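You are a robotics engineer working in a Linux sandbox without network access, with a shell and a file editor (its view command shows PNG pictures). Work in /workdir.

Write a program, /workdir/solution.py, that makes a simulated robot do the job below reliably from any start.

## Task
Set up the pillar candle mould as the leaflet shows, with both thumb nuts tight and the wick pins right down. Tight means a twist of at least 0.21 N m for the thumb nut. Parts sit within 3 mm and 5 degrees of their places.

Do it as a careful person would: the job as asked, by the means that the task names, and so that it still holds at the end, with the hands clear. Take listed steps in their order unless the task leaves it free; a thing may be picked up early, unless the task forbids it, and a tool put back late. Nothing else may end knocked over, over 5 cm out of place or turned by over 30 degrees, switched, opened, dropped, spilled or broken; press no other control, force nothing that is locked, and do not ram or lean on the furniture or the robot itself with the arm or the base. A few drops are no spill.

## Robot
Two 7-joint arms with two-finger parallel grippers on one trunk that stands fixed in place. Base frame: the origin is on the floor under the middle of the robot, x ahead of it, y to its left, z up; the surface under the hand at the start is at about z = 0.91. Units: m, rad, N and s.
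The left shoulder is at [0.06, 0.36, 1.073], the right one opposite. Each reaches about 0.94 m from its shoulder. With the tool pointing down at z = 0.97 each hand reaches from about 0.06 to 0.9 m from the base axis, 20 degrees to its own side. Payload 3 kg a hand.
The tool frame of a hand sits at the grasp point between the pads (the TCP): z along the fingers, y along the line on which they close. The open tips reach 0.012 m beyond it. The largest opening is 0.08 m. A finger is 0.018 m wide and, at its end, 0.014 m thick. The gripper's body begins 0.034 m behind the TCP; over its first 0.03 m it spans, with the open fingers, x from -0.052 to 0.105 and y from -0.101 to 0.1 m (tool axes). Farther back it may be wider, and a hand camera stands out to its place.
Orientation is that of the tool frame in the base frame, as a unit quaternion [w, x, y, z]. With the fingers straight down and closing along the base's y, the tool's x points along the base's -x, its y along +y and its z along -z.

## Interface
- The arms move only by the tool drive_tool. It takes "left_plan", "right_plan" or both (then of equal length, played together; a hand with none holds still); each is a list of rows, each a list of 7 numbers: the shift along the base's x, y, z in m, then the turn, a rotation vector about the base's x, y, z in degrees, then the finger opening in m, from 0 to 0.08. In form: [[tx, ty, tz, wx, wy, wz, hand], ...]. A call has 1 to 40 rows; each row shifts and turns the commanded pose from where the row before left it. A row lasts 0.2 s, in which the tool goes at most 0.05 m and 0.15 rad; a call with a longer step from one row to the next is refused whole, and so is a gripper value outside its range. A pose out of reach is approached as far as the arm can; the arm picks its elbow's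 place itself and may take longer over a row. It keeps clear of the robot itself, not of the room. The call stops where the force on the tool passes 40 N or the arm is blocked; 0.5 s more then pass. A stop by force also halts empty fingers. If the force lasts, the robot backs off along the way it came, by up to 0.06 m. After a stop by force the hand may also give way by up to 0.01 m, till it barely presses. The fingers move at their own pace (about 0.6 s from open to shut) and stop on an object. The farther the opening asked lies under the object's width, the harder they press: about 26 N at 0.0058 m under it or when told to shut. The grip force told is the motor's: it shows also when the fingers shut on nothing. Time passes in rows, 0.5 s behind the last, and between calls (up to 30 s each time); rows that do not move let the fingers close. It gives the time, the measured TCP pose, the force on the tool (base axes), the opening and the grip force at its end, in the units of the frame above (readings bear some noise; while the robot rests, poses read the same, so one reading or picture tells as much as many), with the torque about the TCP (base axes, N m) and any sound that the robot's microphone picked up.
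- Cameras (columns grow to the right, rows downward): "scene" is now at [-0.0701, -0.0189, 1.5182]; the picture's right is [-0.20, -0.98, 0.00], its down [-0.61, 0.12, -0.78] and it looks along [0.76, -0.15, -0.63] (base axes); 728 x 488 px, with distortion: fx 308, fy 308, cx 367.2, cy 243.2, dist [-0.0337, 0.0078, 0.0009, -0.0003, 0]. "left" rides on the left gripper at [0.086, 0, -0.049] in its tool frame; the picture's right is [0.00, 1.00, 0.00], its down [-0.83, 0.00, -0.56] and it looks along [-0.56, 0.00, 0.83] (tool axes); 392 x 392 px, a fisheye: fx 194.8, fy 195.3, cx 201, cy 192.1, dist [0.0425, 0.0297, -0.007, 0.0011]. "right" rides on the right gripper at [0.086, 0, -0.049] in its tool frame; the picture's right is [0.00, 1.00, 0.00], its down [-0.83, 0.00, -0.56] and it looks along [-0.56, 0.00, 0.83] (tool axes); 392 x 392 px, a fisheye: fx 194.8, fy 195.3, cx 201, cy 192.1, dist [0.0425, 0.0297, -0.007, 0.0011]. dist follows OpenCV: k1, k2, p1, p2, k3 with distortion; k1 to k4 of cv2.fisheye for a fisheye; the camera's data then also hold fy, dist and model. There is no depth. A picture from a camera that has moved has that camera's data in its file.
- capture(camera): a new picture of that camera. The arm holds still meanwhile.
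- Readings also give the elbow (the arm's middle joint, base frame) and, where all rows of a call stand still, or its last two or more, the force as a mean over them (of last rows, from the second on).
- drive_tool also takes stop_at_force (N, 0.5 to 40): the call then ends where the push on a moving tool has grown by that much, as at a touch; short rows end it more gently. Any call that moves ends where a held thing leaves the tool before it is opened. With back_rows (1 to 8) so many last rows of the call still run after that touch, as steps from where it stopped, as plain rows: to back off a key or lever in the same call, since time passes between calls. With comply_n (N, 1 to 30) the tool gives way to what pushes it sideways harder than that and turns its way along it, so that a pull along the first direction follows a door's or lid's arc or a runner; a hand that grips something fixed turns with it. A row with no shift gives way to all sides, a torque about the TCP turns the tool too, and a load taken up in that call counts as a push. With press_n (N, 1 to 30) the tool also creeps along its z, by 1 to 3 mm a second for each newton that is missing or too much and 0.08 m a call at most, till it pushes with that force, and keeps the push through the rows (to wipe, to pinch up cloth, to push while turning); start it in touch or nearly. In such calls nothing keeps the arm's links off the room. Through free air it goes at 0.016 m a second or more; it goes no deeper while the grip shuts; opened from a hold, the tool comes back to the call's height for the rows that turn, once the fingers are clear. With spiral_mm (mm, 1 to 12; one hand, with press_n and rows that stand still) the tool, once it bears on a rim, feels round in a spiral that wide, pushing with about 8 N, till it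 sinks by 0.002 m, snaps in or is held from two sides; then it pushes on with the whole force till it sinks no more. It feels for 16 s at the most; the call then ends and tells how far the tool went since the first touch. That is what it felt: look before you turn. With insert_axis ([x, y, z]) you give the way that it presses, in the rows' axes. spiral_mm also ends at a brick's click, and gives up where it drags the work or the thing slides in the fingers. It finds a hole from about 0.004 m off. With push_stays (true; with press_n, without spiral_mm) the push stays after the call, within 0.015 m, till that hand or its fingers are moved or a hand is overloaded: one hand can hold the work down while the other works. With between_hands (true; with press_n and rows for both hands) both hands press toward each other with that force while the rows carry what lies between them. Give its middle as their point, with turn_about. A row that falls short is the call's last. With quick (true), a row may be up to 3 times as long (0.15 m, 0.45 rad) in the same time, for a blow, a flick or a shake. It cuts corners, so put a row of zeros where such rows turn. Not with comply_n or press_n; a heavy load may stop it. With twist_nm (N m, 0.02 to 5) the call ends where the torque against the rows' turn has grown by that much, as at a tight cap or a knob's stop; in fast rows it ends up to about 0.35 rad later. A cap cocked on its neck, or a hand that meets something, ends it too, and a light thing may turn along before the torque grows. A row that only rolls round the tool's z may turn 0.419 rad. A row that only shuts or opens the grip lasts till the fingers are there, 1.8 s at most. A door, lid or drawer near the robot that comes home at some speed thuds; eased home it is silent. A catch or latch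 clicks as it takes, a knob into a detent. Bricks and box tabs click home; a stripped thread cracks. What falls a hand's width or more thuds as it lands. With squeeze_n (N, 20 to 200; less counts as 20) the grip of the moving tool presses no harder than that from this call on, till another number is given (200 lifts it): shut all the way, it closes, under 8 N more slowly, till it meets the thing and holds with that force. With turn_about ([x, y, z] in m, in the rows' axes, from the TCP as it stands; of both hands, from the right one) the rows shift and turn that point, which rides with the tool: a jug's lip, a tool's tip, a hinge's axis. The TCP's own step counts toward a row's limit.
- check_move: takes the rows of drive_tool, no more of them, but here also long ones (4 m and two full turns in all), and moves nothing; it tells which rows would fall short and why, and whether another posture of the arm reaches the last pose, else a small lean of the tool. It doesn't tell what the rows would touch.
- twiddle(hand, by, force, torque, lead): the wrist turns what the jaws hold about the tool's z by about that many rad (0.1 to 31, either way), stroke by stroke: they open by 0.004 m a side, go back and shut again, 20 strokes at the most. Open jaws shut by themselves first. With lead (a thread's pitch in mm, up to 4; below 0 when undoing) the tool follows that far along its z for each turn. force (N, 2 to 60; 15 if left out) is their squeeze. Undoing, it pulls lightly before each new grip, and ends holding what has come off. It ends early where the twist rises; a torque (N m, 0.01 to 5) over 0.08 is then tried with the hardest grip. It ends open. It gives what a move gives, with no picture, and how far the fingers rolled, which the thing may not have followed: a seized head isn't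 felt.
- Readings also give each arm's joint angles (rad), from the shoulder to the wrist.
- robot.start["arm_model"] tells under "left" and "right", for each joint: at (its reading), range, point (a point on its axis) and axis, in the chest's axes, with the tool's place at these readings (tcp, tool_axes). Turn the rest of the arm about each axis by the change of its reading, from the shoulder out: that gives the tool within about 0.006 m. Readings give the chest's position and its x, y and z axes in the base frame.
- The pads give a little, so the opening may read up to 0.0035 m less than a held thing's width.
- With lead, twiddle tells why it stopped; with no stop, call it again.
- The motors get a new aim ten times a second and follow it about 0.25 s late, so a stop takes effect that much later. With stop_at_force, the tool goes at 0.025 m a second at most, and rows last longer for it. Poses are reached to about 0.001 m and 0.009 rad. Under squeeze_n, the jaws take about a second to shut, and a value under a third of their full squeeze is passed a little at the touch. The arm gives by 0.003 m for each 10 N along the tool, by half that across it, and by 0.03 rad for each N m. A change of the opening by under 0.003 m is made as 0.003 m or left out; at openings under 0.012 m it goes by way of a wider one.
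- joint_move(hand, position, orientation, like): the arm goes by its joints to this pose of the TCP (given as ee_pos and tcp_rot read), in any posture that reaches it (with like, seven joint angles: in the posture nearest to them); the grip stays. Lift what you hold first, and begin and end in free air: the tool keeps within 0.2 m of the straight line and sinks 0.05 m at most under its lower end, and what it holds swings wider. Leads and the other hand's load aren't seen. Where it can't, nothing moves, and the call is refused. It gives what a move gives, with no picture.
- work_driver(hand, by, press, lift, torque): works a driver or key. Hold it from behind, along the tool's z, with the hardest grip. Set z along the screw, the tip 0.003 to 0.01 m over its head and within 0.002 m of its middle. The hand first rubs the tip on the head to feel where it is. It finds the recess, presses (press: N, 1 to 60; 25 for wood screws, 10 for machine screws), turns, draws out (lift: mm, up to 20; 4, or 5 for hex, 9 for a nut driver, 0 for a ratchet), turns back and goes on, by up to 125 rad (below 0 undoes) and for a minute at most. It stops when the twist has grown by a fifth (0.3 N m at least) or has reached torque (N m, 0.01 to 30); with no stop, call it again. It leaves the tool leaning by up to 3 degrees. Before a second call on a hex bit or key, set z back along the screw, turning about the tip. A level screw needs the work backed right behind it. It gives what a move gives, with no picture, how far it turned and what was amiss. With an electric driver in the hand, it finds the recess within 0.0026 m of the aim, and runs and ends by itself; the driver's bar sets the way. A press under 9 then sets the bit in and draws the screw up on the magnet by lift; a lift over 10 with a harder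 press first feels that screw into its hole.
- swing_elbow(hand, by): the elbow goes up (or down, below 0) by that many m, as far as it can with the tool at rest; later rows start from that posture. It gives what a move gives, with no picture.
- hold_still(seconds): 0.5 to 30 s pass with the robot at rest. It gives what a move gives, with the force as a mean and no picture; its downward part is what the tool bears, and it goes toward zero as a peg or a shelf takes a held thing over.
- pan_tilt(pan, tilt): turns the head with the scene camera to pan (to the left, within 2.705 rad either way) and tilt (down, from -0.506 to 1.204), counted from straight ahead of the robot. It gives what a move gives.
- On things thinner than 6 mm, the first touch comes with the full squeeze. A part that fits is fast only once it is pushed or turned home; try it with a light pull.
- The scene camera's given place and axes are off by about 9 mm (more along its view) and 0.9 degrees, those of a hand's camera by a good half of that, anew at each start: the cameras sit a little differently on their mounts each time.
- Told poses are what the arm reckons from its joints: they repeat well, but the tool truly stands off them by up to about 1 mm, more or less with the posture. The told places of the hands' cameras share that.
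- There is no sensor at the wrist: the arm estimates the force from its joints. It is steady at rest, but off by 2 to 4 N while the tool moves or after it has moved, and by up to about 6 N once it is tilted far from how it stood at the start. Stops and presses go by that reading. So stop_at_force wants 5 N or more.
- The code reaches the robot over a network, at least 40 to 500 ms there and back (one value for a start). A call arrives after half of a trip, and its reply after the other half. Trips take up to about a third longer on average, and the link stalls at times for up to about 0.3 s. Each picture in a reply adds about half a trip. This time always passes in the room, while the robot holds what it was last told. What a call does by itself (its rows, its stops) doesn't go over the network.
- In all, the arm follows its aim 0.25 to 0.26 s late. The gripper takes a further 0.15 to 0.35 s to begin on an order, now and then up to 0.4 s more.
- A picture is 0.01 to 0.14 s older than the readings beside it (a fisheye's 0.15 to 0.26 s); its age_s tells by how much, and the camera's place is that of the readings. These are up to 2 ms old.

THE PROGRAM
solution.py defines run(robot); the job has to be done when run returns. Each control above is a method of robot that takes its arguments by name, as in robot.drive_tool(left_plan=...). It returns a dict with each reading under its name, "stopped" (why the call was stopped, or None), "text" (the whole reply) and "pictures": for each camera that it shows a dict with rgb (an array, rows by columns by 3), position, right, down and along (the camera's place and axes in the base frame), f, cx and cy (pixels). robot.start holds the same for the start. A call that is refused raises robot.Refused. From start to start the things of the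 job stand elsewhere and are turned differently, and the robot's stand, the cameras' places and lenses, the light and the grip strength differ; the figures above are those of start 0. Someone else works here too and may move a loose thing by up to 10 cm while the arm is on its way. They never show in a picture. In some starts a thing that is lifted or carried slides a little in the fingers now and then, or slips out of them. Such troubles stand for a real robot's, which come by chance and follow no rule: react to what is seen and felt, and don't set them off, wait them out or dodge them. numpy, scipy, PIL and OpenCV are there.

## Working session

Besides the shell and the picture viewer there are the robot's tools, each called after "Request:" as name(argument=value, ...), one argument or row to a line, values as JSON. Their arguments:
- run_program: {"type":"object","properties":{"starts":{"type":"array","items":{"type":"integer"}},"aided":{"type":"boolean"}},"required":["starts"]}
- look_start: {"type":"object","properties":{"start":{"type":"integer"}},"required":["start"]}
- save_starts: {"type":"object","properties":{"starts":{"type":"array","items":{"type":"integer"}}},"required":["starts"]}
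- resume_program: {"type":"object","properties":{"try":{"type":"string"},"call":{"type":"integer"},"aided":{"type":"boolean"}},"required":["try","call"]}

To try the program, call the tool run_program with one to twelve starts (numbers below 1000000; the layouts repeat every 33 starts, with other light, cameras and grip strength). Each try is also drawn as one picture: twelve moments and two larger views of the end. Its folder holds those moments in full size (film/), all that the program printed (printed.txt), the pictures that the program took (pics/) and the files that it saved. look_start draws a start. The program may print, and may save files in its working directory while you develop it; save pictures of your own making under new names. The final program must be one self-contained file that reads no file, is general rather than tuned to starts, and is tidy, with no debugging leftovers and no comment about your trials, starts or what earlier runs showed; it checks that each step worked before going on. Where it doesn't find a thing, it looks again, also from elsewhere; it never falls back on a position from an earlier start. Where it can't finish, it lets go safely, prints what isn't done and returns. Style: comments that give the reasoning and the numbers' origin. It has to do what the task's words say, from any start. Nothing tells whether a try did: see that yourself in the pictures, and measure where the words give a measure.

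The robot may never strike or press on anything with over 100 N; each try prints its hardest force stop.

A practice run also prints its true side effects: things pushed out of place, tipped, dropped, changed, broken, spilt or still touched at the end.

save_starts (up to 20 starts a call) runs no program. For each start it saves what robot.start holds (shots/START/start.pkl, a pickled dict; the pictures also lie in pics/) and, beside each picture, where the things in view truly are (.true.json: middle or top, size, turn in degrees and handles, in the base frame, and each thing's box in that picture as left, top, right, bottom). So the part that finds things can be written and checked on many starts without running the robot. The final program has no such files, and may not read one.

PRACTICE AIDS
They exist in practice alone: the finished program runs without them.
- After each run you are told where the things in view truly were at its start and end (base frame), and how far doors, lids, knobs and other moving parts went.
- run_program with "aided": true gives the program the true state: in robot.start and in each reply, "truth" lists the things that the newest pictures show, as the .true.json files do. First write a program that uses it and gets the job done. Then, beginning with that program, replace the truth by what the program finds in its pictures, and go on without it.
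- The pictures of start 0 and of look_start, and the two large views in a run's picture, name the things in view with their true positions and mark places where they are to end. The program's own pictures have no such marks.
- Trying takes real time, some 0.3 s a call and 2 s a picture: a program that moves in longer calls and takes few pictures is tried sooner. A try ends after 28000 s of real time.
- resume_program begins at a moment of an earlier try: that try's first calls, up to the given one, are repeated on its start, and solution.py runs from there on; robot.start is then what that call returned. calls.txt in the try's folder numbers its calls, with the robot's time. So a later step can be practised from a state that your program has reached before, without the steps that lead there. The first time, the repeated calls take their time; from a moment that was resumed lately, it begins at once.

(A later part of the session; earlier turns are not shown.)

```bash
cd /workdir && cp bak/final_050.py solution.py && wc -l solution.py src/*.py && cat dev/final.sh && cat src/60_job.py
```

```text
  1828 solution.py
   265 src/10_shapes.py
   353 src/20_vision.py
   226 src/30_motion.py
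   347 src/40_bench.py
   228 src/50_plan.py
   430 src/60_job.py
  3677 total
#!/bin/bash
cd /workdir
cat src/*.py | grep -v -E '^\s*note\(' > solution.py
python3 -c "import solution"


# ---------------------------------------------------------------------------------------------
# The job
# ---------------------------------------------------------------------------------------------
ASKED_TWIST = 0.21                 # N m, from the task
TIGHT_TWIST = ASKED_TWIST + 0.04   # with the scatter of its measure
AMPLE_TWIST = 0.45                 # N m: with much more, the whole mould would turn on the worktop
GIVE = np.degrees(0.03)            # by so much the arm yields for each N m, as described
# Where to try next, along the hand's x and y, if a part meets the rim.  The camera looks along x,
# so it is least sure that way.  The chamfers catch from 1.2 mm off, which a honeycomb of 2 mm
# covers.  A pin that has swung in the fingers by 6 degrees has its tip 12 mm off.
NUDGES = np.array([(0, 0), (2, 0), (-2, 0), (1, 1), (1, -1), (-1, 1), (-1, -1), (4, 0), (-4, 0), (3, 1), (3, -1)]) * [0.001, 0.0017]
PIN_NUDGES = np.array([(x, y) for y, most in ((0, 4), (1, 2), (-1, 2), (2, 1), (-2, 1))
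                       for x in sorted(range(-most, most + 1), key=abs)]) * [0.003, 0.0025]


class Job(Bench):
    def __init__(self, robot):
        super().__init__(robot)
        self.origin = None         # where the held part was taken from, and at what yaw
        self.twists = []           # what the nuts hold, once they have been tightened
        self.idle = [0.0]          # the torques told while a nut spins freely: their mean is the reading's offset

    def work(self):
        """Assemble; after a mishap, free the hand, look what has become of things and go on from there."""
        self.survey()
        for mishaps in range(20):
            try:
                if mishaps:
                    self.put_back()
                    self.find_again()
                for part in islice(iter(self.next_part, None), 30):    # twelve parts; some may have to go on twice
                    if part.kind == "pin" and not self.twists:
                        self.clamp()
                    if part is self.tubes[0]:
                        self.free_the_bar()
                    self.fit_part(part)
                return
            except Mishap as mishap:
                print(f"Trying again: {mishap}.")
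                note('MISHAP', mishap)
                self.forget(mishap.lost)
        raise GiveUp("too much keeps going wrong")

    def next_part(self):
        return next((part for part in self.order if part not in self.stack), None)

    # ---- moving parts about on the worktop

    def take(self, part, grasp):
        """Pick a part up, looking at it from just above and again from between the open fingers."""
        arm, planned = self.arms[grasp.side], part.moved(part.p)
        above = (part.heights()[1] + 0.03 - grasp.pose[2]) * UP

        def pose():
            """The grasp goes along with the part as that is seen more exactly."""
            turned = heading((part.R @ planned.R.T)[:, 0])
            return np.append(part.world(planned.local(grasp.pose[:3])), grasp.pose[3:]) + turned * YAW

        part.failed.append(grasp.pose)             # until it holds: after a mishap, another grasp is tried
        self.use(arm)
        arm.travel(within_reach(arm.side, pose() + above), self.balls(), opening_for(part, True))
        self.sight(arm.look(), part, (12, 7, 4, 2))
        arm.go(within_reach(arm.side, pose() + above))
        if not arm.feel(pose(), 0.005, 8):
            raise Mishap(f"the fingers met something beside the {part.name}")
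        if part.tilt < 25:         # from here, a lying part is seen end on
            self.sight(arm.look(), part, (8, 5, 3, 2))
        arm.settle(pose())
        arm.fingers(0.0, squeeze_n=GRIPS[part.kind].squeeze)
        note('grip', part.name, arm.side, grasp.room, pose()[3:], arm.width)
        if not -0.0045 < arm.width - part.width < 0.002:       # the pads give by up to 3.5 mm
            arm.fingers(opening_for(part, True))
            raise Mishap(f"the fingers did not close on the {part.name}")
        part.failed.pop()
        view = arm.look()
        part.become(gripped(part, view.tcp, view.tool))
        along_pads = np.append(np.cross(view.tool[:, 1], Z), [0, 0, 0])[None]
        copy = refined([view], part, self.scene, motions=along_pads if part.tilt > 25 else None)
        if copy.support > SEEN and copy.sighted > 20:          # the pads hide nearly all of a pin's head
            part.become(copy)
        if part.kind == "pin" and part.tilt > 25:              # the pads do not square up so short a head
            turn_to_shaft([view], part, 6)
        self.origin = part.moved(part.p), arm.pose[3]
        arm.held, arm.hold = part, hold_of(part, view.tcp, view.tool)
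        note('hold', arm.hold[0] * 1000, copy.support, copy.sighted)
        arm.go(within_reach(arm.side, arm.aim + (0.05 if part.kind == "pin" else 0.02) * UP), stride=0.015)

    def sight(self, view, part, reaches):
        """Correct a part's place.  Glare or shadow may hide most of its outline; that will do if it has not moved."""
        copy = refined([view], part, self.scene, reaches)
        note('sight', part.name, (copy.p - part.p)[:2] * 1000, copy.support, copy.sighted)
        if copy.support < GONE or np.linalg.norm(copy.middle - part.middle) > (0.012 if copy.support > SEEN else 0.003):
            raise Mishap(f"the {part.name} is not where it was", part)
        part.become(copy)

    def check_hold(self, arm, view):
        """Allow for it if the part has slid along the pads.  Over the other parts, only a clear outline counts."""
        part = arm.held
        motions = [[*view.tool[:, 0], 0, 0, 0], [*view.tool[:, 1], 0, 0, 0]] + [[0, 0, 0, *view.tool[:, 2]]] * (part.kind == "bar")
        copy = refined([view], part, self.scene, (9, 6, 4, 2), np.array(motions))
        slid = (copy.p - part.p) @ view.tool[:, 0]
        note('held', part.name, (copy.p - part.p) @ view.tool * 1000, copy.support, copy.sighted, arm.width)
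        if copy.support > 0.75 and abs(slid) > 0.0012:
            arm.hold = (arm.hold[0] + slid * X, arm.hold[1])
            arm.carry(view.tool)

    def let_go(self, arm, rise):
        part, arm.held = arm.held, None
        arm.fingers(opening_for(part, False))
        arm.go(within_reach(arm.side, arm.aim + rise * UP), stride=0.012, rest=2)

    def set_down(self, arm, place, yaw):
        """Put the held part at a place on the worktop, feeling for it."""
        part = arm.held
        pose = put_pose(arm.side, arm.hold, place, yaw)
        drops = place.heights()[0] > TABLE + 0.002
        arm.travel(within_reach(arm.side, pose + (0.05 if part.kind == "pin" else 0.03) * UP), self.balls([part]))
        if arm.feel(pose + 0.008 * UP, 0.005, 7) and arm.feel(pose + 0.001 * UP, 0.0015, 5) and not drops:
            arm.go(pose - 0.006 * UP, stride=0.0015, stop_at_force=5)
        note('set down', part.name, place.p, place.tilt, (arm.pose - pose)[2])
        self.let_go(arm, 0.05)
        if stands(place):
            part.become(part.moved(place.p, turn(Z, heading(part.R[:, 0]))))
            self.sight(arm.look(), part, (14, 8, 4, 2))
        else:                      # it may tip or roll either way
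            self.forget(part)
            self.find_again()

    def put_back(self):
        if self.busy.held:
            self.set_down(self.busy, *self.origin)

    def find_place(self, part, take, pattern, keep_clear):
        """(place, yaw) to set a part down so that the right hand can take it later, off the keep_clear grasps."""
        now, later = self.balls([part]), self.balls_at_turn_of(part, leave=False)
        best = TIGHT, None, None
        for place in islice(self.free_places(part, pattern), 400):
            if not any(in_the_way(place, grasp, 0.08, 0.008) for grasp in keep_clear):
                put = best_put(take.side, take.hold, place, now, 0.02)
                if put and put.room > best[0]:
                    rested = place if part.kind == "pin" else place.resting(place.R if stands(place) else np.eye(3))
                    again = next((grasp for lean in GRIPS[part.kind].leans[:3] for grasp in takes("right", rested, lean, later)), None)
                    if again and min(put.room, again.room) > best[0]:
                        best = min(put.room, again.room), place, put.pose[3]
                if best[0] > 2 * SNUG:
                    break
        if best[1] is None:
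            raise GiveUp(f"there is no room to set the {part.name} down")
        return best[1:]

    def ferry(self, part, keep_clear=(), depth=0):
        """Move a part to a handier place, first moving what stands in the way of that."""
        plan = any_grasp(part, self.balls([part]))
        if (plan is None or plan[0] < SNUG) and depth < 2 and (ideal := self.uncover(part)):
            self.make_way(part, [ideal[1], *keep_clear], depth + 1)
            plan = any_grasp(part, self.balls([part]))
        if plan is None:
            raise GiveUp(f"neither hand can get at the {part.name}")
        _, take, pattern = plan
        place, yaw = self.find_place(part, take, pattern, keep_clear)
        note('FERRY', part.name, take.side, take.pose, take.room, 'to', place.p, place.tilt, yaw)
        self.take(part, take)
        self.set_down(self.arms[take.side], place, yaw)

    def make_way(self, part, grasps, depth):
        """Move the loose parts that the first of the grasps would touch out of the way of them all."""
        for other in self.loose():
            if other is not part and in_the_way(other, grasps[0], opening_for(part, True), 0.003):
                self.ferry(other, grasps, depth)

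    def uncover(self, part):
        """The best way to move a part, were the loose ones gone, or None.

        If it has fallen too near the mould for that, the mould comes apart again from the top, unless a nut has bitten.
        """
        def best(without=()):
            return any_grasp(part, self.balls([part, *self.loose(), *without]))

        bitten = any(nut in self.stack and self.gap(nut) < THREAD - 0.0005 for nut in self.nuts)
        while (plan := best()) is None or plan[0] < 0:
            upper = [other for other in self.order if other in self.stack and other.kind != "cone"]
            if bitten or not upper or not (bare := best(upper)) or (plan and bare[0] < plan[0] + SNUG):
                break
            self.stack.remove(upper[-1])
            self.ferry(upper[-1], [bare[1]], 1)
        return plan

    def balls_at_turn_of(self, part, leave=True):
        """The room once the parts before this one are on their seats; unless they leave, they count twice."""
        earlier = [other for other in self.order[:self.order.index(part)] if other not in self.stack]
        return np.vstack([self.balls([part] + earlier * leave)] + [self.seated(other).cloud() for other in earlier])

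    def free_the_bar(self):
        """The hand spans 10 cm either side of the bar; if the tubes will stand within that, move it now."""
        plan = direct_plan(self.bar, self.seated(self.bar), self.balls_at_turn_of(self.bar))
        if plan is None or plan[0] < 2 * SNUG:
            self.ferry(self.bar)

    # ---- fitting parts

    def fit_part(self, part):
        """Take a part to its seat.  One that has fallen, or is hard to get at, goes to a better place first."""
        del part.failed[:-3]                       # the older failures may have been bad luck
        for moves in range(6):
            seat, balls = self.seated(part), self.balls([part])
            plan = direct_plan(part, seat, balls) if stands(part) or part.kind == "pin" else None
            if plan and (plan[0] > SNUG or moves > 1 or part.kind == "pin"):
                if part is self.bar:               # once in the hand, it hides the stack
                    self.sight_stack(self.look_over(part, plan[2].pose), part)
                self.take(part, plan[1])
                return self.insert(part, plan[2].pose[3])
            put, ideal = (usual_put(seat, GRIPS[part.kind].leans[0], room) for room in (balls, self.balls([part, *self.loose()])))
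            if ideal and (put is None or put.room < min(SNUG, ideal.room)):
                self.make_way(part, [ideal], 0)
            else:
                self.ferry(part)
            if part is not self.next_part():       # it has fallen onto its seat, or others have had to come off
                return
        raise GiveUp(f"the hand has no room to fit the {part.name}")

    def look_over(self, part, pose):
        """A picture from well above the pose in which a part is seated."""
        self.use(self.hand)
        self.hand.travel(within_reach("right", pose + (GRIPS[part.kind].entry + 0.025) * UP), self.balls([self.hand.held]))
        return self.hand.look()

    def insert(self, part, yaw):
        """Lower the held part onto its seat, and see that it stays there."""
        arm, view = self.hand, self.look_over(part, self.seat_pose(yaw))
        part.failed.append(self.seat_pose(yaw))    # until it is down
        self.check_hold(arm, view)
        self.sight_stack(view, part)
        if not self.feel_way_in(part, yaw):
            raise Mishap(f"the {part.name} does not go in")
        part.failed.pop()
        self.let_go(arm, 0.045)
        self.add_to_stack(part)
        view = arm.look()
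        self.sight_stack(view, part)
        copy = refined([view], part, self.scene, motions=LIFT)
        note('PLACED', part.name, (copy.p - part.p)[2] * 1000, copy.support, copy.sighted)
        if copy.support < GONE or (copy.support > SEEN and abs(copy.p[2] - part.p[2]) > 0.003):
            raise Mishap(f"the {part.name} does not sit on its seat", part)

    def seat_pose(self, yaw):
        return put_pose("right", self.hand.hold, self.seated(self.hand.held), yaw)

    def feel_way_in(self, part, yaw):
        """Try where the seat is seen to be, then round about it, stopping at each touch.  True once the part is down."""
        arm, entry, bottomed = self.hand, GRIPS[part.kind].entry, 0
        nudges = list(PIN_NUDGES if part.kind == "pin" else NUDGES)
        while nudges:
            if not arm.feel(self.seat_pose(yaw) + (entry + 0.004) * UP, 0.004, 8):
                return False
            self.sight_stack(arm.look(), part)
            pose, nudge = self.seat_pose(yaw), np.append(turn(Z, yaw)[:2, :2] @ nudges[0], np.zeros(4))
            arm.settle(pose + nudge + (entry + 0.003) * UP)
            short = self.press_home(arm, pose, entry, nudge * (part.kind == "pin"))
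            note('insert', part.name, nudge[:2] * 1000, 'short', short * 1000, (arm.pose - pose)[:2] * 1000)
            # If it goes in twice and stops a little short each time, it has slid down in the fingers.
            # A pin's tip is in the cone for the last 19 mm, and drops the rest by itself.
            if short < min(entry - 0.0025, 0.008):
                bottomed += 1
            else:
                nudges.pop(0)
            if short < (0.016 if part.kind == "pin" else 0.0015) or bottomed > 1:
                return True
            arm.go(arm.aim + (entry + 0.005 - short) * UP, stride=0.008)
        return False

    @staticmethod
    def press_home(arm, pose, entry, swing):
        """Go down to the height of pose until something bears 6 N; give how far short of it the hand is left.

        A stop takes 0.25 s, so the rows are short where a touch is to be expected: at the entry and at the seat.
        Once a pin's tip is in its hole, the hand goes back by swing, which sets the pin upright again.
        """
        def lower(height, stride, force):
            return arm.go(arm.aim + (pose[2] + height - arm.pose[2]) * UP, stride=stride, rest=1, stop_at_force=force)

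        free = lower(max(entry - 0.006, 0), 0.0015, 6)
        if free and swing.any():
            arm.go(arm.aim - swing, stride=0.002, rest=1)
        if free and entry > 0.02:
            free = lower(0.008, 0.004, 8)
        if free:
            lower(-0.0015, 0.0015, 6)
        for radius in (0.0008, 0.0012, 0.0016):
            short = arm.pose[2] - pose[2]
            if not 0.001 < short < entry - 0.0025:
                break
            # It is in but has caught: bear on it (3 mm make 10 N) and go round a small circle.
            note('rubs', short * 1000)
            middle = arm.aim - min(short + 0.001, 0.003) * UP
            ring = [middle + np.append(radius * turn(Z, angle) @ X, [0, 0, 0]) for angle in range(0, 361, 45)]
            arm.follow([middle] + ring + [middle], stop_at_force=20)
            lower(-0.0015, 0.0015, 6)
        return arm.pose[2] - pose[2]

    # ---- the thumb nuts

    def clamp(self):
        """Run both nuts down and tighten them by turns: one tightened alone levers the bar up."""
        for nut in self.nuts:
            self.run_down(nut)
        for nut in self.nuts[::-1]:
            self.wind(nut, 20, 20, 0)
        twists, held = {nut: 0.0 for nut in self.nuts}, 0
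        for nut in self.nuts * 4:  # the stack may still settle, so go on until neither nut turns any more
            turned, twist = self.wind(nut, 45, 4, 32)
            held = held + 1 if turned < 45 else 0              # the next corner is up to 30 degrees away
            twists[nut] = max(twists[nut] * bool(held), twist)
            if held >= 2 and min(twists.values()) > TIGHT_TWIST:
                break
        self.twists = list(twists.values())
        print("The nuts hold " + " and ".join(f"{twist:.2f}" for twist in self.twists) + " N m.")

    def go_to_nut(self, nut):
        """Bring the open fingers round a nut on its stud, wound back for a stroke; give the stroke's angle."""
        def pose(yaw):
            """The fingertips 4 mm over the nut's foot: one that caught the bar would tip the mould over."""
            return grasp_pose(nut, yaw, 0) + 0.002 * UP

        arm, opening = self.hand, opening_for(nut, False)
        yaws = middle_yaw("right", nut.p) + np.arange(YAW_RANGE - 4, -YAW_RANGE, -8.0)
        boxes, balls = HAND_BODY + finger_boxes(opening), self.balls([nut, self.bar, self.plate])
        free = "".join("+" if clearance("right", pose(yaw), boxes, balls) > 0.002 else " " for yaw in yaws)
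        longest = max(free.split(" "), key=len)
        if len(longest) < 10:
            raise GiveUp("there is no room to turn a nut")
        yaw = yaws[free.index(longest)]
        self.use(arm)
        if np.linalg.norm(arm.pose[:2] - nut.p[:2]) < 0.006 and arm.pose[2] < nut.p[2] + 0.02:
            arm.go(arm.aim + NUT_HEIGHT * UP, rest=1)          # the TCP wanders by 2 mm as the hand spins
            arm.spin(yaw - arm.aim[3])
        else:
            arm.travel(pose(yaw) + 0.035 * UP, self.balls(), opening)
            self.sight_stack(arm.look(), nut)
        if not arm.feel(pose(yaw), 0.005, 8):
            raise Mishap("the fingers met something beside a nut")
        view = arm.look()
        self.sight_stack(view, nut)
        copy = refined([view], nut, self.scene, (8, 5, 3, 2), LIFT)
        if copy.support < GONE:
            raise Mishap("a nut does not show on its stud")
        # Counted turns give its height to 0.2 mm, the picture to 3 mm; but only that shows if it has not followed.
        nut.p = np.append(nut.p[:2], np.clip(nut.p[2], copy.p[2] - 0.003, copy.p[2] + 0.003))
        note('nut', self.nuts.index(nut), self.gap(copy) * 1000, copy.support, copy.sighted, 8.0 * (len(longest) - 1), 'count', self.gap(nut) * 1000)
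        arm.go(arm.aim + (pose(yaw) - arm.pose) * [1, 1, 1, 0, 0, 0])
        return 8 * (len(longest) - 1)

    def gap(self, nut):
        return nut.p[2] - self.bar.p[2] - BAR_HEIGHT

    def run_down(self, nut):
        """Spin a nut down in long strokes, of 1 mm each, until it is 0.8 mm over the bar.

        It must not touch yet: the bar would rock on the nearest tube, and its far end rise by 14 times as much.
        """
        arm = self.hand
        for _ in range(30):
            sweep = self.go_to_nut(nut)
            degrees = min(sweep, (self.gap(nut) - 0.0008) / PITCH * 360)
            if degrees < 90:
                return
            sink = PITCH * degrees / 360
            arm.fingers(0.0, squeeze_n=20)
            arm.go(arm.aim - sink / 2 * UP)        # a turning row may not shift: push a little first, pull a little last
            arm.spin(-degrees)
            self.idle.append(arm.twist)
            note('stroke', degrees, arm.twist, (arm.pose - arm.aim)[3])
            arm.fingers(opening_for(nut, False))
            nut.p = nut.p - sink * Z
        raise GiveUp("a nut does not run down its stud")

    def wind(self, nut, squeeze, step, onward):
        """Turn a nut in steps until it stands still, then the hand onward; give the turn till then and the peak twist.

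        The nut has twelve flats.  Once it stands still the pads ride up its corners, which gives the most
        twist that the grip can, and parts the fingers by 0.5 to 0.9 mm; their gauge has steps of up to 0.4 mm.
        """
        arm, total = self.hand, 0
        for _ in range(4):         # strokes enough even if the count of turns is 3 mm out
            sweep = self.go_to_nut(nut)
            arm.spin(-8, rest=1)                   # shows how far the joint lags with no load
            slack = (arm.pose - arm.aim)[3]
            arm.fingers(0.0, squeeze_n=squeeze)
            widths, twists, stopped = [arm.width], [0.0], None
            for turned in range(step, sweep - 8, step):
                arm.spin(-step, rest=1)
                widths.append(arm.width)
                # The told torque scatters by 0.09 N m; how far the arm yields is a second measure.
                twists.append((arm.twist - np.mean(self.idle) + ((arm.pose - arm.aim)[3] - slack) / GIVE) / 2)
                ample = min(twists[-2:]) > AMPLE_TWIST
                if stopped is None and (ample or arm.width > min(widths) + 0.00025):
                    stopped = turned
                if ample or (stopped and turned >= stopped + onward):
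                    break
            arm.fingers(opening_for(nut, False))
            note('wind', self.nuts.index(nut), squeeze, stopped, ' '.join(f'{t * 100:.0f}/{w * 1e4 - 280:.0f}' for t, w in zip(twists, widths)))
            total += stopped or sweep
            if stopped:
                break
        return total, np.convolve(twists, [0.5, 0.5], "valid").max()

    # ---- the end

    def withdraw(self):
        """Leave nothing in the fingers, and the hands clear."""
        for step in (self.put_back, lambda: self.busy.held and self.let_go(self.busy, 0.05), lambda: self.park(self.busy)):
            try:
                step()
            except Exception as trouble:           # the later steps are due all the same
                print(f"While withdrawing: {trouble}.")


def run(robot):
    job = Job(robot)
    try:
        job.work()
    except Exception as trouble:                   # whatever it is, the hands have to let go and get clear
        print(f"Stopping: {trouble}.")
        note('GIVE UP', traceback.format_exc())
    if job.scene:
        job.withdraw()
    undone = [part.name for part in job.order if part not in job.stack]
    undone += ["tightening the nuts"] * int(min(job.twists, default=0) < ASKED_TWIST)
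    print("Not done: " + ", ".join(undone) if undone else "The mould is set up.")
```

```bash
cd /workdir && cat src/50_plan.py
```

```text
# ---------------------------------------------------------------------------------------------
# Choosing grasps
# ---------------------------------------------------------------------------------------------
class Grip(NamedTuple):
    tips: float        # the fingertips' height over the part's foot
    squeeze: float     # N
    leans: tuple       # for fitting it, best first; 10 shows the camera a little more of the seat
    entry: float       # how high over its seat the foot first meets what it has to pass


GRIPS = {"cone": Grip(0.0072, 20, (10, 0, 20, -10, 30), PLATE_HEIGHT - CONE_SEAT),     # tips just over the plate
         "tube": Grip(0.057, 30, (10, 0, 20, -10, 30, -20), CONE_HEIGHT - FLANGE_HEIGHT),   # palm just over the rim
         "bar": Grip(0.002, 40, (10, 0, 20, -10), STUD_HEIGHT - BAR_SEAT),
         "nut": Grip(0.002, 30, (0, 10, -10), STUD_HEIGHT - NUT_SEAT - THREAD),
         "pin": Grip(PIN_SHAFT + 0.0015, 30, (10, 0, -10, 20, -20), PIN_SHAFT)}
FERRY_LEANS = (10, 0, 20, 30, -10, -20, 35, 40, 45, 50, 55)      # leaning outwards lengthens the reach
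FALLEN_LEANS = (45, 40, 35, 30, 20, 10, 0, -10, -20, -25, -30, -35, 50)    # as far as the worktop lets the hand lean
SKEWS = ((0,), (10, -10), (20, -20), (35, -35), (50, -50))       # the closing pads turn a lying part square
ROOMY = 0.010          # more clearance than this is no better
SNUG = 0.002           # with less, it pays to make room first
TIGHT = -0.002         # the least that will do: the hand's boxes are 2 to 4 mm larger than the hand


def opening_for(part, wide):
    """Wide to take a part up, as its place is less sure then; barely open to let go among its neighbours."""
    return min(part.width + (0.015 if part.kind == "pin" and part.tilt < 25 else 0.022) * (1 if wide else 0.5), 0.08)


def stands(part):
    """Upright on the worktop or, for a pin, in its holder."""
    return part.tilt < 2 and part.p[2] < TABLE + (0.008 if part.kind == "pin" else 0.002)


class Grasp(NamedTuple):
    room: float        # the hand's clearance
    side: str
    pose: np.ndarray
    hold: tuple


def grasp_pose(part, yaw, lean, along=0.0):
    """The pose that holds a part, along its length by so much, with the fingertips at their height."""
    dip = 0.012 * np.cos(np.radians(lean)) + 0.009 * abs(np.sin(np.radians(lean)))
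    point = part.middle + along * part.R[:, 2 if part.solids[0].round else 0]
    if part.tilt > 25:
        if part.kind in ("cone", "nut"):           # by the ends of the pads, so that the hand can lean further
            point = point - 0.006 * tool_axes([0, 0, 0, yaw, lean, 0])[:, 2]
        return np.array([*point[:2], max(point[2], part.heights()[0] + 0.0015 + dip), yaw, lean, 0])
    if lean > 42:      # at full stretch, hold it with the ends of the pads
        point = point + (0.008 if part.kind == "tube" else 0.003) * turn(Z, yaw) @ X
    return np.array([*point[:2], point[2] - part.solids[0].centre[2] + GRIPS[part.kind].tips + dip, yaw, lean, 0])


def gripped(part, point, axes):
    """A copy of a part as the closing pads leave it: midway between them and, if it lies, square to them."""
    across, axis = axes[:, 1], part.R[:, 2]
    lies = part.solids[0].round and 25 < part.tilt < 155
    swing = turn(Z, heading(axis - across * (axis @ across)) - heading(axis)) if lies else np.eye(3)
    offset = swing @ (part.middle - point)
    return part.centred(point + offset - across * (offset @ across), swing @ part.R)


def put_pose(side, hold, place, yaw):
    """The pose at about this yaw that brings a part, so held, to a place; it may be turned where that does not show."""
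    axes = place.R @ hold[1].T
    off = yaw - heading(np.cross(axes[:, 1], Z))
    axes = turn(Z, 180 * round(off / 180) if place.has_heading else off) @ axes
    pose = pose_of(side, place.centred(place.middle, axes @ hold[1]).p - axes @ hold[0], axes)
    pose[3] = yaw + wrap(pose[3] - yaw)
    return pose


def yaws_at(side, point, along=None):
    """The yaws that the last joint allows at a point: all round, or the two along a direction."""
    middle = middle_yaw(side, point)
    if along is None:
        return middle + np.arange(-YAW_RANGE, YAW_RANGE + 1, 4.0)
    return middle + wrap(heading(along) - middle + np.array([0, 180]))


def ranked(side, part, poses, hold_at, balls, opening, rise):
    """The grasps at those poses that are within reach and have room, the best first.

    The way straight up counts too, which at full stretch goes on a slant towards the shoulder.
    """
    boxes, options = HAND_BODY + finger_boxes(opening), []
    balls = balls[np.linalg.norm(balls[:, :2] - poses[0][:2], axis=1) < 0.45]
    for pose in poses:
        spare = min(spare_reach(side, pose), spare_reach(side, pose + rise * UP))
        new = all((abs(pose - failed) > [0.01, 0.01, 0.01, 25, 4, 4]).any() for failed in part.failed)
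        if new and spare > 0 and wrist_allows(side, pose):
            bonus = 0.1 * min(spare, 0.03) - 1e-5 * abs(pose[3] - middle_yaw(side, pose))
            options.append((min(clearance(side, pose, boxes, balls), ROOMY), bonus, pose))
    checked = []
    for room, bonus, pose in sorted(options, key=lambda option: -option[0] - option[1]):
        while checked and checked[0][0] >= room + bonus:
            yield checked.pop(0)[1]
        if room >= TIGHT:
            hold = hold_at(pose)
            for height in (0.02, 0.04, 0.065, 0.09, 0.12):
                lifted = within_reach(side, pose + height * UP)
                room = min(room, clearance(side, lifted, boxes, balls))
                if height > 0.05 and np.linalg.norm(lifted[:2] - pose[:2]) > 0.002:
                    room = min(room, clearance(side, lifted, boxes + [load_box(part, hold)], balls) + 0.004)
            if room >= TIGHT:
                checked = sorted(checked + [(room + bonus, Grasp(room, side, pose, hold))], key=lambda option: -option[0])
    yield from (grasp for _, grasp in checked)


def takes(side, part, lean, balls, along=0.0, skew=0):
    """The grasps that pick a part up.

    The fingers close level, across the bar and square (but for skew) to the axis of a tilted part.  On
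    a pin in the holder they close along the holder, which is the way it leans there, and so set it upright.
    """
    def hold_at(pose):
        return hold_of(gripped(part, pose[:3], tool_axes(pose)), pose[:3], tool_axes(pose))

    opening = opening_for(part, True)
    tilted = part.solids[0].round and part.has_heading
    direction = part.R[:, 2] if tilted else part.R[:, 0] if part.kind in ("bar", "pin") else None
    poses = [grasp_pose(part, yaw + skew, lean, along) for yaw in yaws_at(side, part.middle, direction)]
    if part.tilt > 25:     # the hand must not meet the part itself
        poses = [pose for pose in poses if clearance(side, pose, HAND_BODY + finger_boxes(opening - 0.004), part.cloud()) > 0]
    return ranked(side, part, poses, hold_at, balls, opening, 0.05 if part.kind == "pin" else 0.02) if poses else iter(())


def best_put(side, hold, place, balls, rise):
    """The best grasp that brings a part, so held, to a place, or None.

    A pin can swing in the fingers along the hand's x.  With that along the bar, its tip cannot miss the bar.
    """
    if place.has_heading:
        yaws = yaws_at(side, place.middle, np.cross(place.R @ hold[1][1], Z))[:1 if place.kind == "pin" else 2]
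    else:
        yaws = yaws_at(side, place.middle, place.R[:, 0] if place.kind == "pin" and abs(hold[1][2, 2]) > 0.9 else None)
    poses = [put_pose(side, hold, place, yaw) for yaw in yaws]
    return next(ranked(side, place, poses, lambda pose: hold, balls, opening_for(place, False), rise), None)


def usual_put(place, lean, balls):
    """The same for the right hand at a part's seat, with the part held in the usual way."""
    pose = grasp_pose(place, heading(place.R[:, 0]), lean)
    return best_put("right", hold_of(place, pose[:3], tool_axes(pose)), place, balls, GRIPS[place.kind].entry + 0.003)


def in_the_way(thing, grasp, opening, margin):
    """Whether the hand would come within margin of a thing, at a grasp or on its way up from it."""
    balls, boxes = thing.cloud() + [0, 0, 0, margin], HAND_BODY + finger_boxes(opening)
    return any(clearance(grasp.side, grasp.pose + rise * UP, boxes, balls) < min(grasp.room, 0) for rise in (0, 0.03, 0.06))


def best_of(options):
    """Of (room, ...) options, best first: a later one has to win by 1 mm for each place further down."""
    best, best_merit = None, -np.inf
    for rank, option in enumerate(options):
        if ROOMY - 0.001 * rank <= best_merit:
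            break
        if option and option[0] - 0.001 * rank > best_merit:
            best, best_merit = option, option[0] - 0.001 * rank
    return best


def direct_plan(part, seated, balls):
    """(room, take, put) for the right hand to fit a part in one go, or None."""
    def option(lean):
        plans = [(take, best_put("right", take.hold, seated, balls, GRIPS[part.kind].entry + 0.003))
                 for take in islice(takes("right", part, lean, balls), 1 if stands(part) else 2)]
        return max(((min(take.room, put.room), take, put) for take, put in plans if put), key=lambda plan: plan[0], default=None)

    return best_of(map(option, GRIPS[part.kind].leans if part.tilt < 25 else FALLEN_LEANS))


def any_grasp(part, balls):
    """(room, take, how the part is let go) to move a part about on the worktop with either hand, or None."""
    sides = sorted(SHOULDER, key=lambda side: np.linalg.norm(part.p - SHOULDER[side]))
    if part.kind == "pin" or (part.tilt > 25 and part.solids[0].round):
        return righting(sides, part, balls)
    if part.kind == "bar":
        ways = [(lean, along) for along in (0, 0.03, -0.03, 0.06, -0.06) for lean in (10, 0)]
    else:
        ways = [(lean, 0.0) for lean in FERRY_LEANS]
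    options = [(abs(lean - 10) + 600 * abs(along), next(takes(side, part, lean, balls, along), None))
               for side in sides for lean, along in ways]
    take = best_of(take for _, take in sorted(options, key=lambda option: option[0]) if take)
    return take and (take.room, take, part.resting(np.eye(3)))


def turned_down(part, hold, goal):
    """(cost, part) for the lean in which to let a held part go on the worktop with its tilt nearest to goal.

    Where the hand would touch first, a light part may drop by 12 mm; a millimetre of that costs a degree.
    """
    options = []
    for lean in np.arange(-55, 66, 2.5):
        axes = tool_axes([0, 0, 0, 0, lean, 0])
        place = part.resting(axes @ hold[1])
        body, tips = (place.p[2] - TABLE + ((corners - hold[0]) @ axes[2]).min()
                      for corners in (HAND_CORNERS, np.array([(0.009, 0, 0.012), (-0.009, 0, 0.012)])))
        drop = max(0.0045 - body, 0.002 - tips, 0)
        if drop < (0.002 if part.kind == "tube" else 0.012):
            options.append((abs(place.tilt - goal) + 1000 * drop + 0.02 * abs(lean), place.moved(place.p + drop * Z)))
    return min(options, key=lambda option: option[0], default=(np.inf, None))


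def righting(sides, part, balls):
    """Like any_grasp, for a fallen part: the hand leans one way to take it and the other way to let it go.

    That turns it by up to 90 degrees, so one that is upside down goes onto its side first, and squarely:
    a cone's weight lies only 3 mm from the edge of its flange, and tips it back from 97 degrees on.
    A pin cannot stand, and is laid down.
    """
    if part.kind == "tube":    # either end may go up; it is held near that one
        ways = [(0.025, 0), (-0.025, 180)]
    else:
        ways = [(0.0, FALLEN[part.kind][0] if part.kind == "pin" or part.tilt > 145 else 0)]
    options = []
    for skews in SKEWS:
        for side, (along, goal), lean, skew in product(sides, ways, FALLEN_LEANS, skews):
            for take in islice(takes(side, part, lean, balls, along, skew), 2):
                cost, place = turned_down(part, take.hold, goal)
                options.append((cost + 2000 * max(0.004 - take.room, 0), take, place))
        if any(cost < np.inf and take.room > SNUG for cost, take, _ in options):
            break
    cost, take, place = min(options, key=lambda option: option[0], default=(np.inf, None, None))
    return (take.room, take, place) if cost < np.inf else None
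```

```bash
cd /workdir && cat src/30_motion.py
```

```text
# ---------------------------------------------------------------------------------------------
# Moving.  A pose is x, y, z, yaw, lean, roll; lean raises the camera's side of the hand.
# ---------------------------------------------------------------------------------------------
SHOULDER = {"left": np.array([0.06, 0.36, 1.073]), "right": np.array([0.06, -0.36, 1.073])}
DOWN = np.diag([-1.0, 1.0, -1.0])                  # the tool's axes with the fingers straight down
UP, YAW = np.eye(6)[2:4]
YAW_RANGE = 152                                    # either way from middle_yaw; the last joint has 164
UPPER_ARM, FOREARM = 0.327, 0.393                  # from joint to joint, by the arm model
WRIST_REACH = UPPER_ARM + FOREARM - 0.008          # the elbow does not straighten fully
LINK_RADIUS = 0.06
OVERHEAD = TABLE + STUD_HEIGHT + 0.025             # over all but the leaflet, even if a tube slides down to its rim


def tool_axes(pose):
    return Rotation.from_euler("ZYX", pose[3:], degrees=True).as_matrix() @ DOWN


def middle_yaw(side, point):
    """The yaw at which the last joint is in the middle of its range: the hands sit at 45 degrees on it."""
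    return heading(point[:3] - SHOULDER[side]) + (45 if side == "right" else -45)


def pose_of(side, point, axes):
    angles = Rotation.from_matrix(axes @ DOWN).as_euler("ZYX", degrees=True)
    middle = middle_yaw(side, point)
    return np.array([*point, middle + wrap(angles[0] - middle), *angles[1:]])


def wrist_of(side, pose, axes):
    """The middle of the wrist's hinge, and its axis: 0.207 behind the TCP and 0.088 aside (arm model)."""
    back = pose[:3] - 0.207 * axes[:, 2]
    hinge = unit(np.cross(Z, back - SHOULDER[side]))
    return back - 0.088 * unit(np.cross(axes[:, 2], hinge)), hinge


def spare_reach(side, pose):
    return WRIST_REACH - np.linalg.norm(wrist_of(side, pose, tool_axes(pose))[0] - SHOULDER[side])


def wrist_allows(side, pose):
    """A strong lean takes from the last joint's range.  Towards the shoulder it folds the hand onto
    the forearm; outwards past the forearm's line, the wrist flips over."""
    axes = tool_axes(pose)
    outward = np.degrees(np.arcsin(axes[:, 2] @ unit((pose[:3] - SHOULDER[side]) * [1, 1, 0])))
    sideways = np.sqrt(max(pose[4] ** 2 - outward ** 2, 0))
    span = wrist_of(side, pose, axes)[0] - SHOULDER[side]
    at_wrist = np.arccos(min((FOREARM ** 2 + span @ span - UPPER_ARM ** 2) / (2 * FOREARM * np.linalg.norm(span)), 1))
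    forearm_lean = angle_between(span, -Z) - np.degrees(at_wrist) - 12         # it is cranked by 12 degrees
    return (-42 < outward < forearm_lean - 5 + sideways / 2
            and abs(pose[3] - middle_yaw(side, pose)) <= YAW_RANGE + 6 - max(sideways - 35, 0))


def hold_of(part, point, axes):
    """A part's place and axes in the frame of a tool at this point and with these axes."""
    return (part.p - point) @ axes, axes.T @ part.R


def drawn_in(side, pose, by):
    return pose + by * np.append(unit((SHOULDER[side] - pose[:3]) * [1, 1, 0]), [0, 0, 0])


def within_reach(side, pose):
    """The pose, drawn in towards the shoulder as far as the arm's length demands."""
    for _ in range(3):
        pose = drawn_in(side, pose, max(-spare_reach(side, pose), 0))
    return pose


def load_box(part, hold):
    skin = part.moved(*hold).cloud()[:, :3]
    return tuple(np.stack([skin.min(0), skin.max(0)], 1).ravel())


def clearance(side, pose, boxes, balls):
    """The least gap between the room (balls, and the worktop) and the hand (boxes) or forearm."""
    axes, boxes = tool_axes(pose), np.array(boxes)
    centres, halves = (boxes[:, 1::2] + boxes[:, ::2]) / 2, (boxes[:, 1::2] - boxes[:, ::2]) / 2
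    lows = pose[2] + centres @ axes[2] - halves @ abs(axes[2])
    gaps = [pose[2] + (HAND_CORNERS @ axes[2]).min() - TABLE]
    balls = balls[balls[:, 2] + balls[:, 3] > lows.min()]      # what lies under the fingertips is not in the way
    near = balls[np.linalg.norm(balls[:, :2] - pose[:2], axis=1) < 0.2]
    if len(near):
        q = abs(((near[:, :3] - pose[:3]) @ axes)[:, None] - centres) - halves
        gaps.append(((np.linalg.norm(np.maximum(q, 0), axis=2) + np.minimum(q.max(2), 0)).min(1) - near[:, 3]).min())
    wrist, hinge = wrist_of(side, pose, axes)
    inward, back = unit(SHOULDER[side] - wrist), pose[:3] - 0.207 * axes[:, 2]
    links = np.array([back, (back + wrist) / 2] + [wrist + a * inward + b * hinge for a in (0, 0.08, 0.16) for b in (-0.06, 0, 0.06)])
    gaps.append(links[:, 2].min() - LINK_RADIUS - TABLE)
    high = balls[balls[:, 2] > links[:, 2].min() - LINK_RADIUS - 0.03]
    if len(high):
        gaps.append(np.linalg.norm(high[:, None, :3] - links, axis=2).min() - LINK_RADIUS)
    return min(gaps)


def steps_between(start, end, stride, degrees=7.5):
    """Poses after start up to end; a row may go 0.05 m and 8.6 degrees."""
    count = int(np.ceil(max(np.linalg.norm((end - start)[:3]) / stride, np.linalg.norm((end - start)[3:]) / degrees, 1)))
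    return list(np.linspace(start, end, count + 1)[1:])


class Mishap(Exception):
    """A step did not go as meant: it is time to look where everything is."""

    def __init__(self, what, lost=None):
        super().__init__(what)
        self.lost = lost           # the part, if any, that may be anywhere now


class GiveUp(Exception):
    """The job cannot go on."""


class Arm:
    def __init__(self, robot, side):
        self.robot, self.side = robot, side
        self.mount = np.zeros(6)                   # the camera's offset from its told seat; found by fit
        self.held, self.hold = None, None          # the part in the fingers; its place and axes in the tool frame
        self.read(robot.start)
        self.aim, self.opening = self.pose, float(np.clip(self.width, 0, 0.08))

    def read(self, reply):
        w, *xyz = reply[f"{self.side}_tcp_rot"]
        self.pose = pose_of(self.side, np.array(reply[f"{self.side}_ee_pos"]), Rotation.from_quat([*xyz, w]).as_matrix())
        self.width, self.twist = reply[f"{self.side}_width"], reply[f"{self.side}_wrist_torque"][2]
        self.twisted = "at its end" in reply["text"]           # a joint, that is
        if self.held:
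            self.carry(tool_axes(self.pose))

    def carry(self, axes):
        self.held.p, self.held.R = self.pose[:3] + axes @ self.hold[0], axes @ self.hold[1]

    def boxes(self):
        """The hand with what it holds."""
        if not self.held:
            return HAND_BODY + finger_boxes(self.opening)
        return HAND_BODY + finger_boxes(self.width) + [load_box(self.held, self.hold)]

    def follow(self, poses, opening=None, degrees=8.4, **options):
        """Drive through poses, a row each where that is allowed.  False where the robot stopped or fell short."""
        self.opening = self.opening if opening is None else float(opening)
        poses = [p for a, b in zip([self.aim] + poses, poses) for p in steps_between(a, b, 0.049, degrees)]
        for first in range(0, len(poses), 40):
            chain = [self.aim] + poses[first:first + 40]
            rows = [[*(b - a)[:3], *Rotation.from_matrix(tool_axes(b) @ tool_axes(a).T).as_rotvec(degrees=True), self.opening]
                    for a, b in zip(chain, chain[1:])]
            reply = self.robot.drive_tool(**{f"{self.side}_plan": np.round(rows, 6).tolist()}, **options)
            self.read(reply)
            short = bool(reply["stopped"]) or "out of reach" in reply["text"]
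            self.aim = self.pose if short else chain[-1]       # the robot, too, takes up again from where it stands
            if self.held and (self.width < self.held.width - 0.007 or "left the tool" in reply["text"]):
                part, self.held = self.held, None
                raise Mishap(f"the {part.name} slipped out of the fingers", part)
            if short:
                return False
        return True

    def go(self, pose, stride=0.04, rest=0, opening=None, **options):
        return self.follow(steps_between(self.aim, pose, stride) + [pose] * rest, opening, **options)

    def fingers(self, opening, **options):
        """The first row lasts until the fingers are there; the others let them settle."""
        self.follow([self.aim] * 3, opening, **options)

    def feel(self, pose, stride, force):
        """Go to pose unless something is in the way.  The force is only an estimate, so a first stop may be false."""
        return any(self.go(pose, stride, rest=2, stop_at_force=force) or np.linalg.norm((self.pose - pose)[:3]) < 0.002 for _ in range(2))

    def spin(self, degrees, rest=0):
        """Turn about the tool's own axis, which a row may do by 24 degrees."""
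        self.follow([self.aim + degrees * YAW] * (1 + rest), degrees=23)

    def settle(self, pose):
        """Friction in the joints leaves the tool up to 1 mm and half a degree short: aim past the pose."""
        for _ in range(4):
            miss = pose - self.pose
            if np.linalg.norm(miss[:3]) < 0.00035 and np.linalg.norm(miss[3:]) < 0.2:
                break
            self.go(self.aim + (0.7 if np.linalg.norm(miss[:3]) < 0.001 else 1.0) * miss, stride=0.01, rest=2)

    def look(self):
        """A picture; the last move has to have ended at rest, as the picture is up to 0.26 s old."""
        view = View(self.robot.capture(camera=self.side)["pictures"][self.side], self.pose[:3], self.width, self.mount)
        if self.held:
            self.carry(view.tool)
        return view

    def untwist(self):
        """Rows cannot bring back an arm with a joint at its end: rise, and go by the joints to the first posture."""
        if self.twisted:
            place, turned, joints = (list(self.robot.start[f"{self.side}_{key}"]) for key in ("ee_pos", "tcp_rot", "joint angles"))
            self.go(within_reach(self.side, self.aim + (place[2] - self.aim[2]) * UP))
            self.read(self.robot.joint_move(hand=self.side, position=place, orientation=turned, like=joints))
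            self.aim = self.pose

    def travel(self, pose, balls, opening=None):
        """Up, across and down to pose, by the lowest of a few routes that is clear."""
        def lowest(at):
            return min(np.array(np.meshgrid(b[0:2], b[2:4], b[4:6])).reshape(3, -1).T.dot(tool_axes(at)[2]).min() for b in boxes)

        def leg(corners, stride):
            return [within_reach(self.side, p) for a, b in zip(corners, corners[1:]) if abs(b - a).max() > 1e-4
                    for p in steps_between(a, b, stride)]

        def margin(corners):
            return min(clearance(self.side, p, boxes, balls) for p in leg(corners, 0.035) + corners[-1:])

        boxes, routes = self.boxes(), []
        base = max(OVERHEAD - min(lowest(self.aim), lowest(pose)), min(self.aim[2], pose[2]))
        for height in base + np.array([0, 0.04, 0.08]):
            start, end = (within_reach(self.side, np.array([*p[:2], max(p[2], height), *p[3:]])) for p in (self.aim, pose))
            # Drawn in towards the shoulder, the hand is off the leaflet and can turn whatever its lean.
            routes += [[start, drawn_in(self.side, start, by), drawn_in(self.side, end, by), end] for by in (0, 0.06, 0.12, 0.2)]
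        route = next((r for r in routes if margin(r) > 0.01), None) or max(routes, key=margin)
        up, down = (leg(ends, 0.025) for ends in ([self.aim, np.array([*self.aim[:2], *route[0][2:]])],
                                                  [np.array([*pose[:2], *route[-1][2:]]), pose]))
        # The arm follows a row late, so a row's rest keeps it from cutting the corners.
        if up and not self.follow(up + up[-1:]):
            self.untwist()
            raise Mishap("the hand was stopped on its way up")
        self.follow(leg(route, 0.04) + route[-1:] * 2 + down + [pose] * 2, opening)
        if np.linalg.norm((self.pose - pose)[:3]) > 0.015:
            self.untwist()
            raise Mishap("the hand did not get where it was sent")
        self.aim = self.pose                       # rows are steps, so their sum drifts off the true pose by some mm
```

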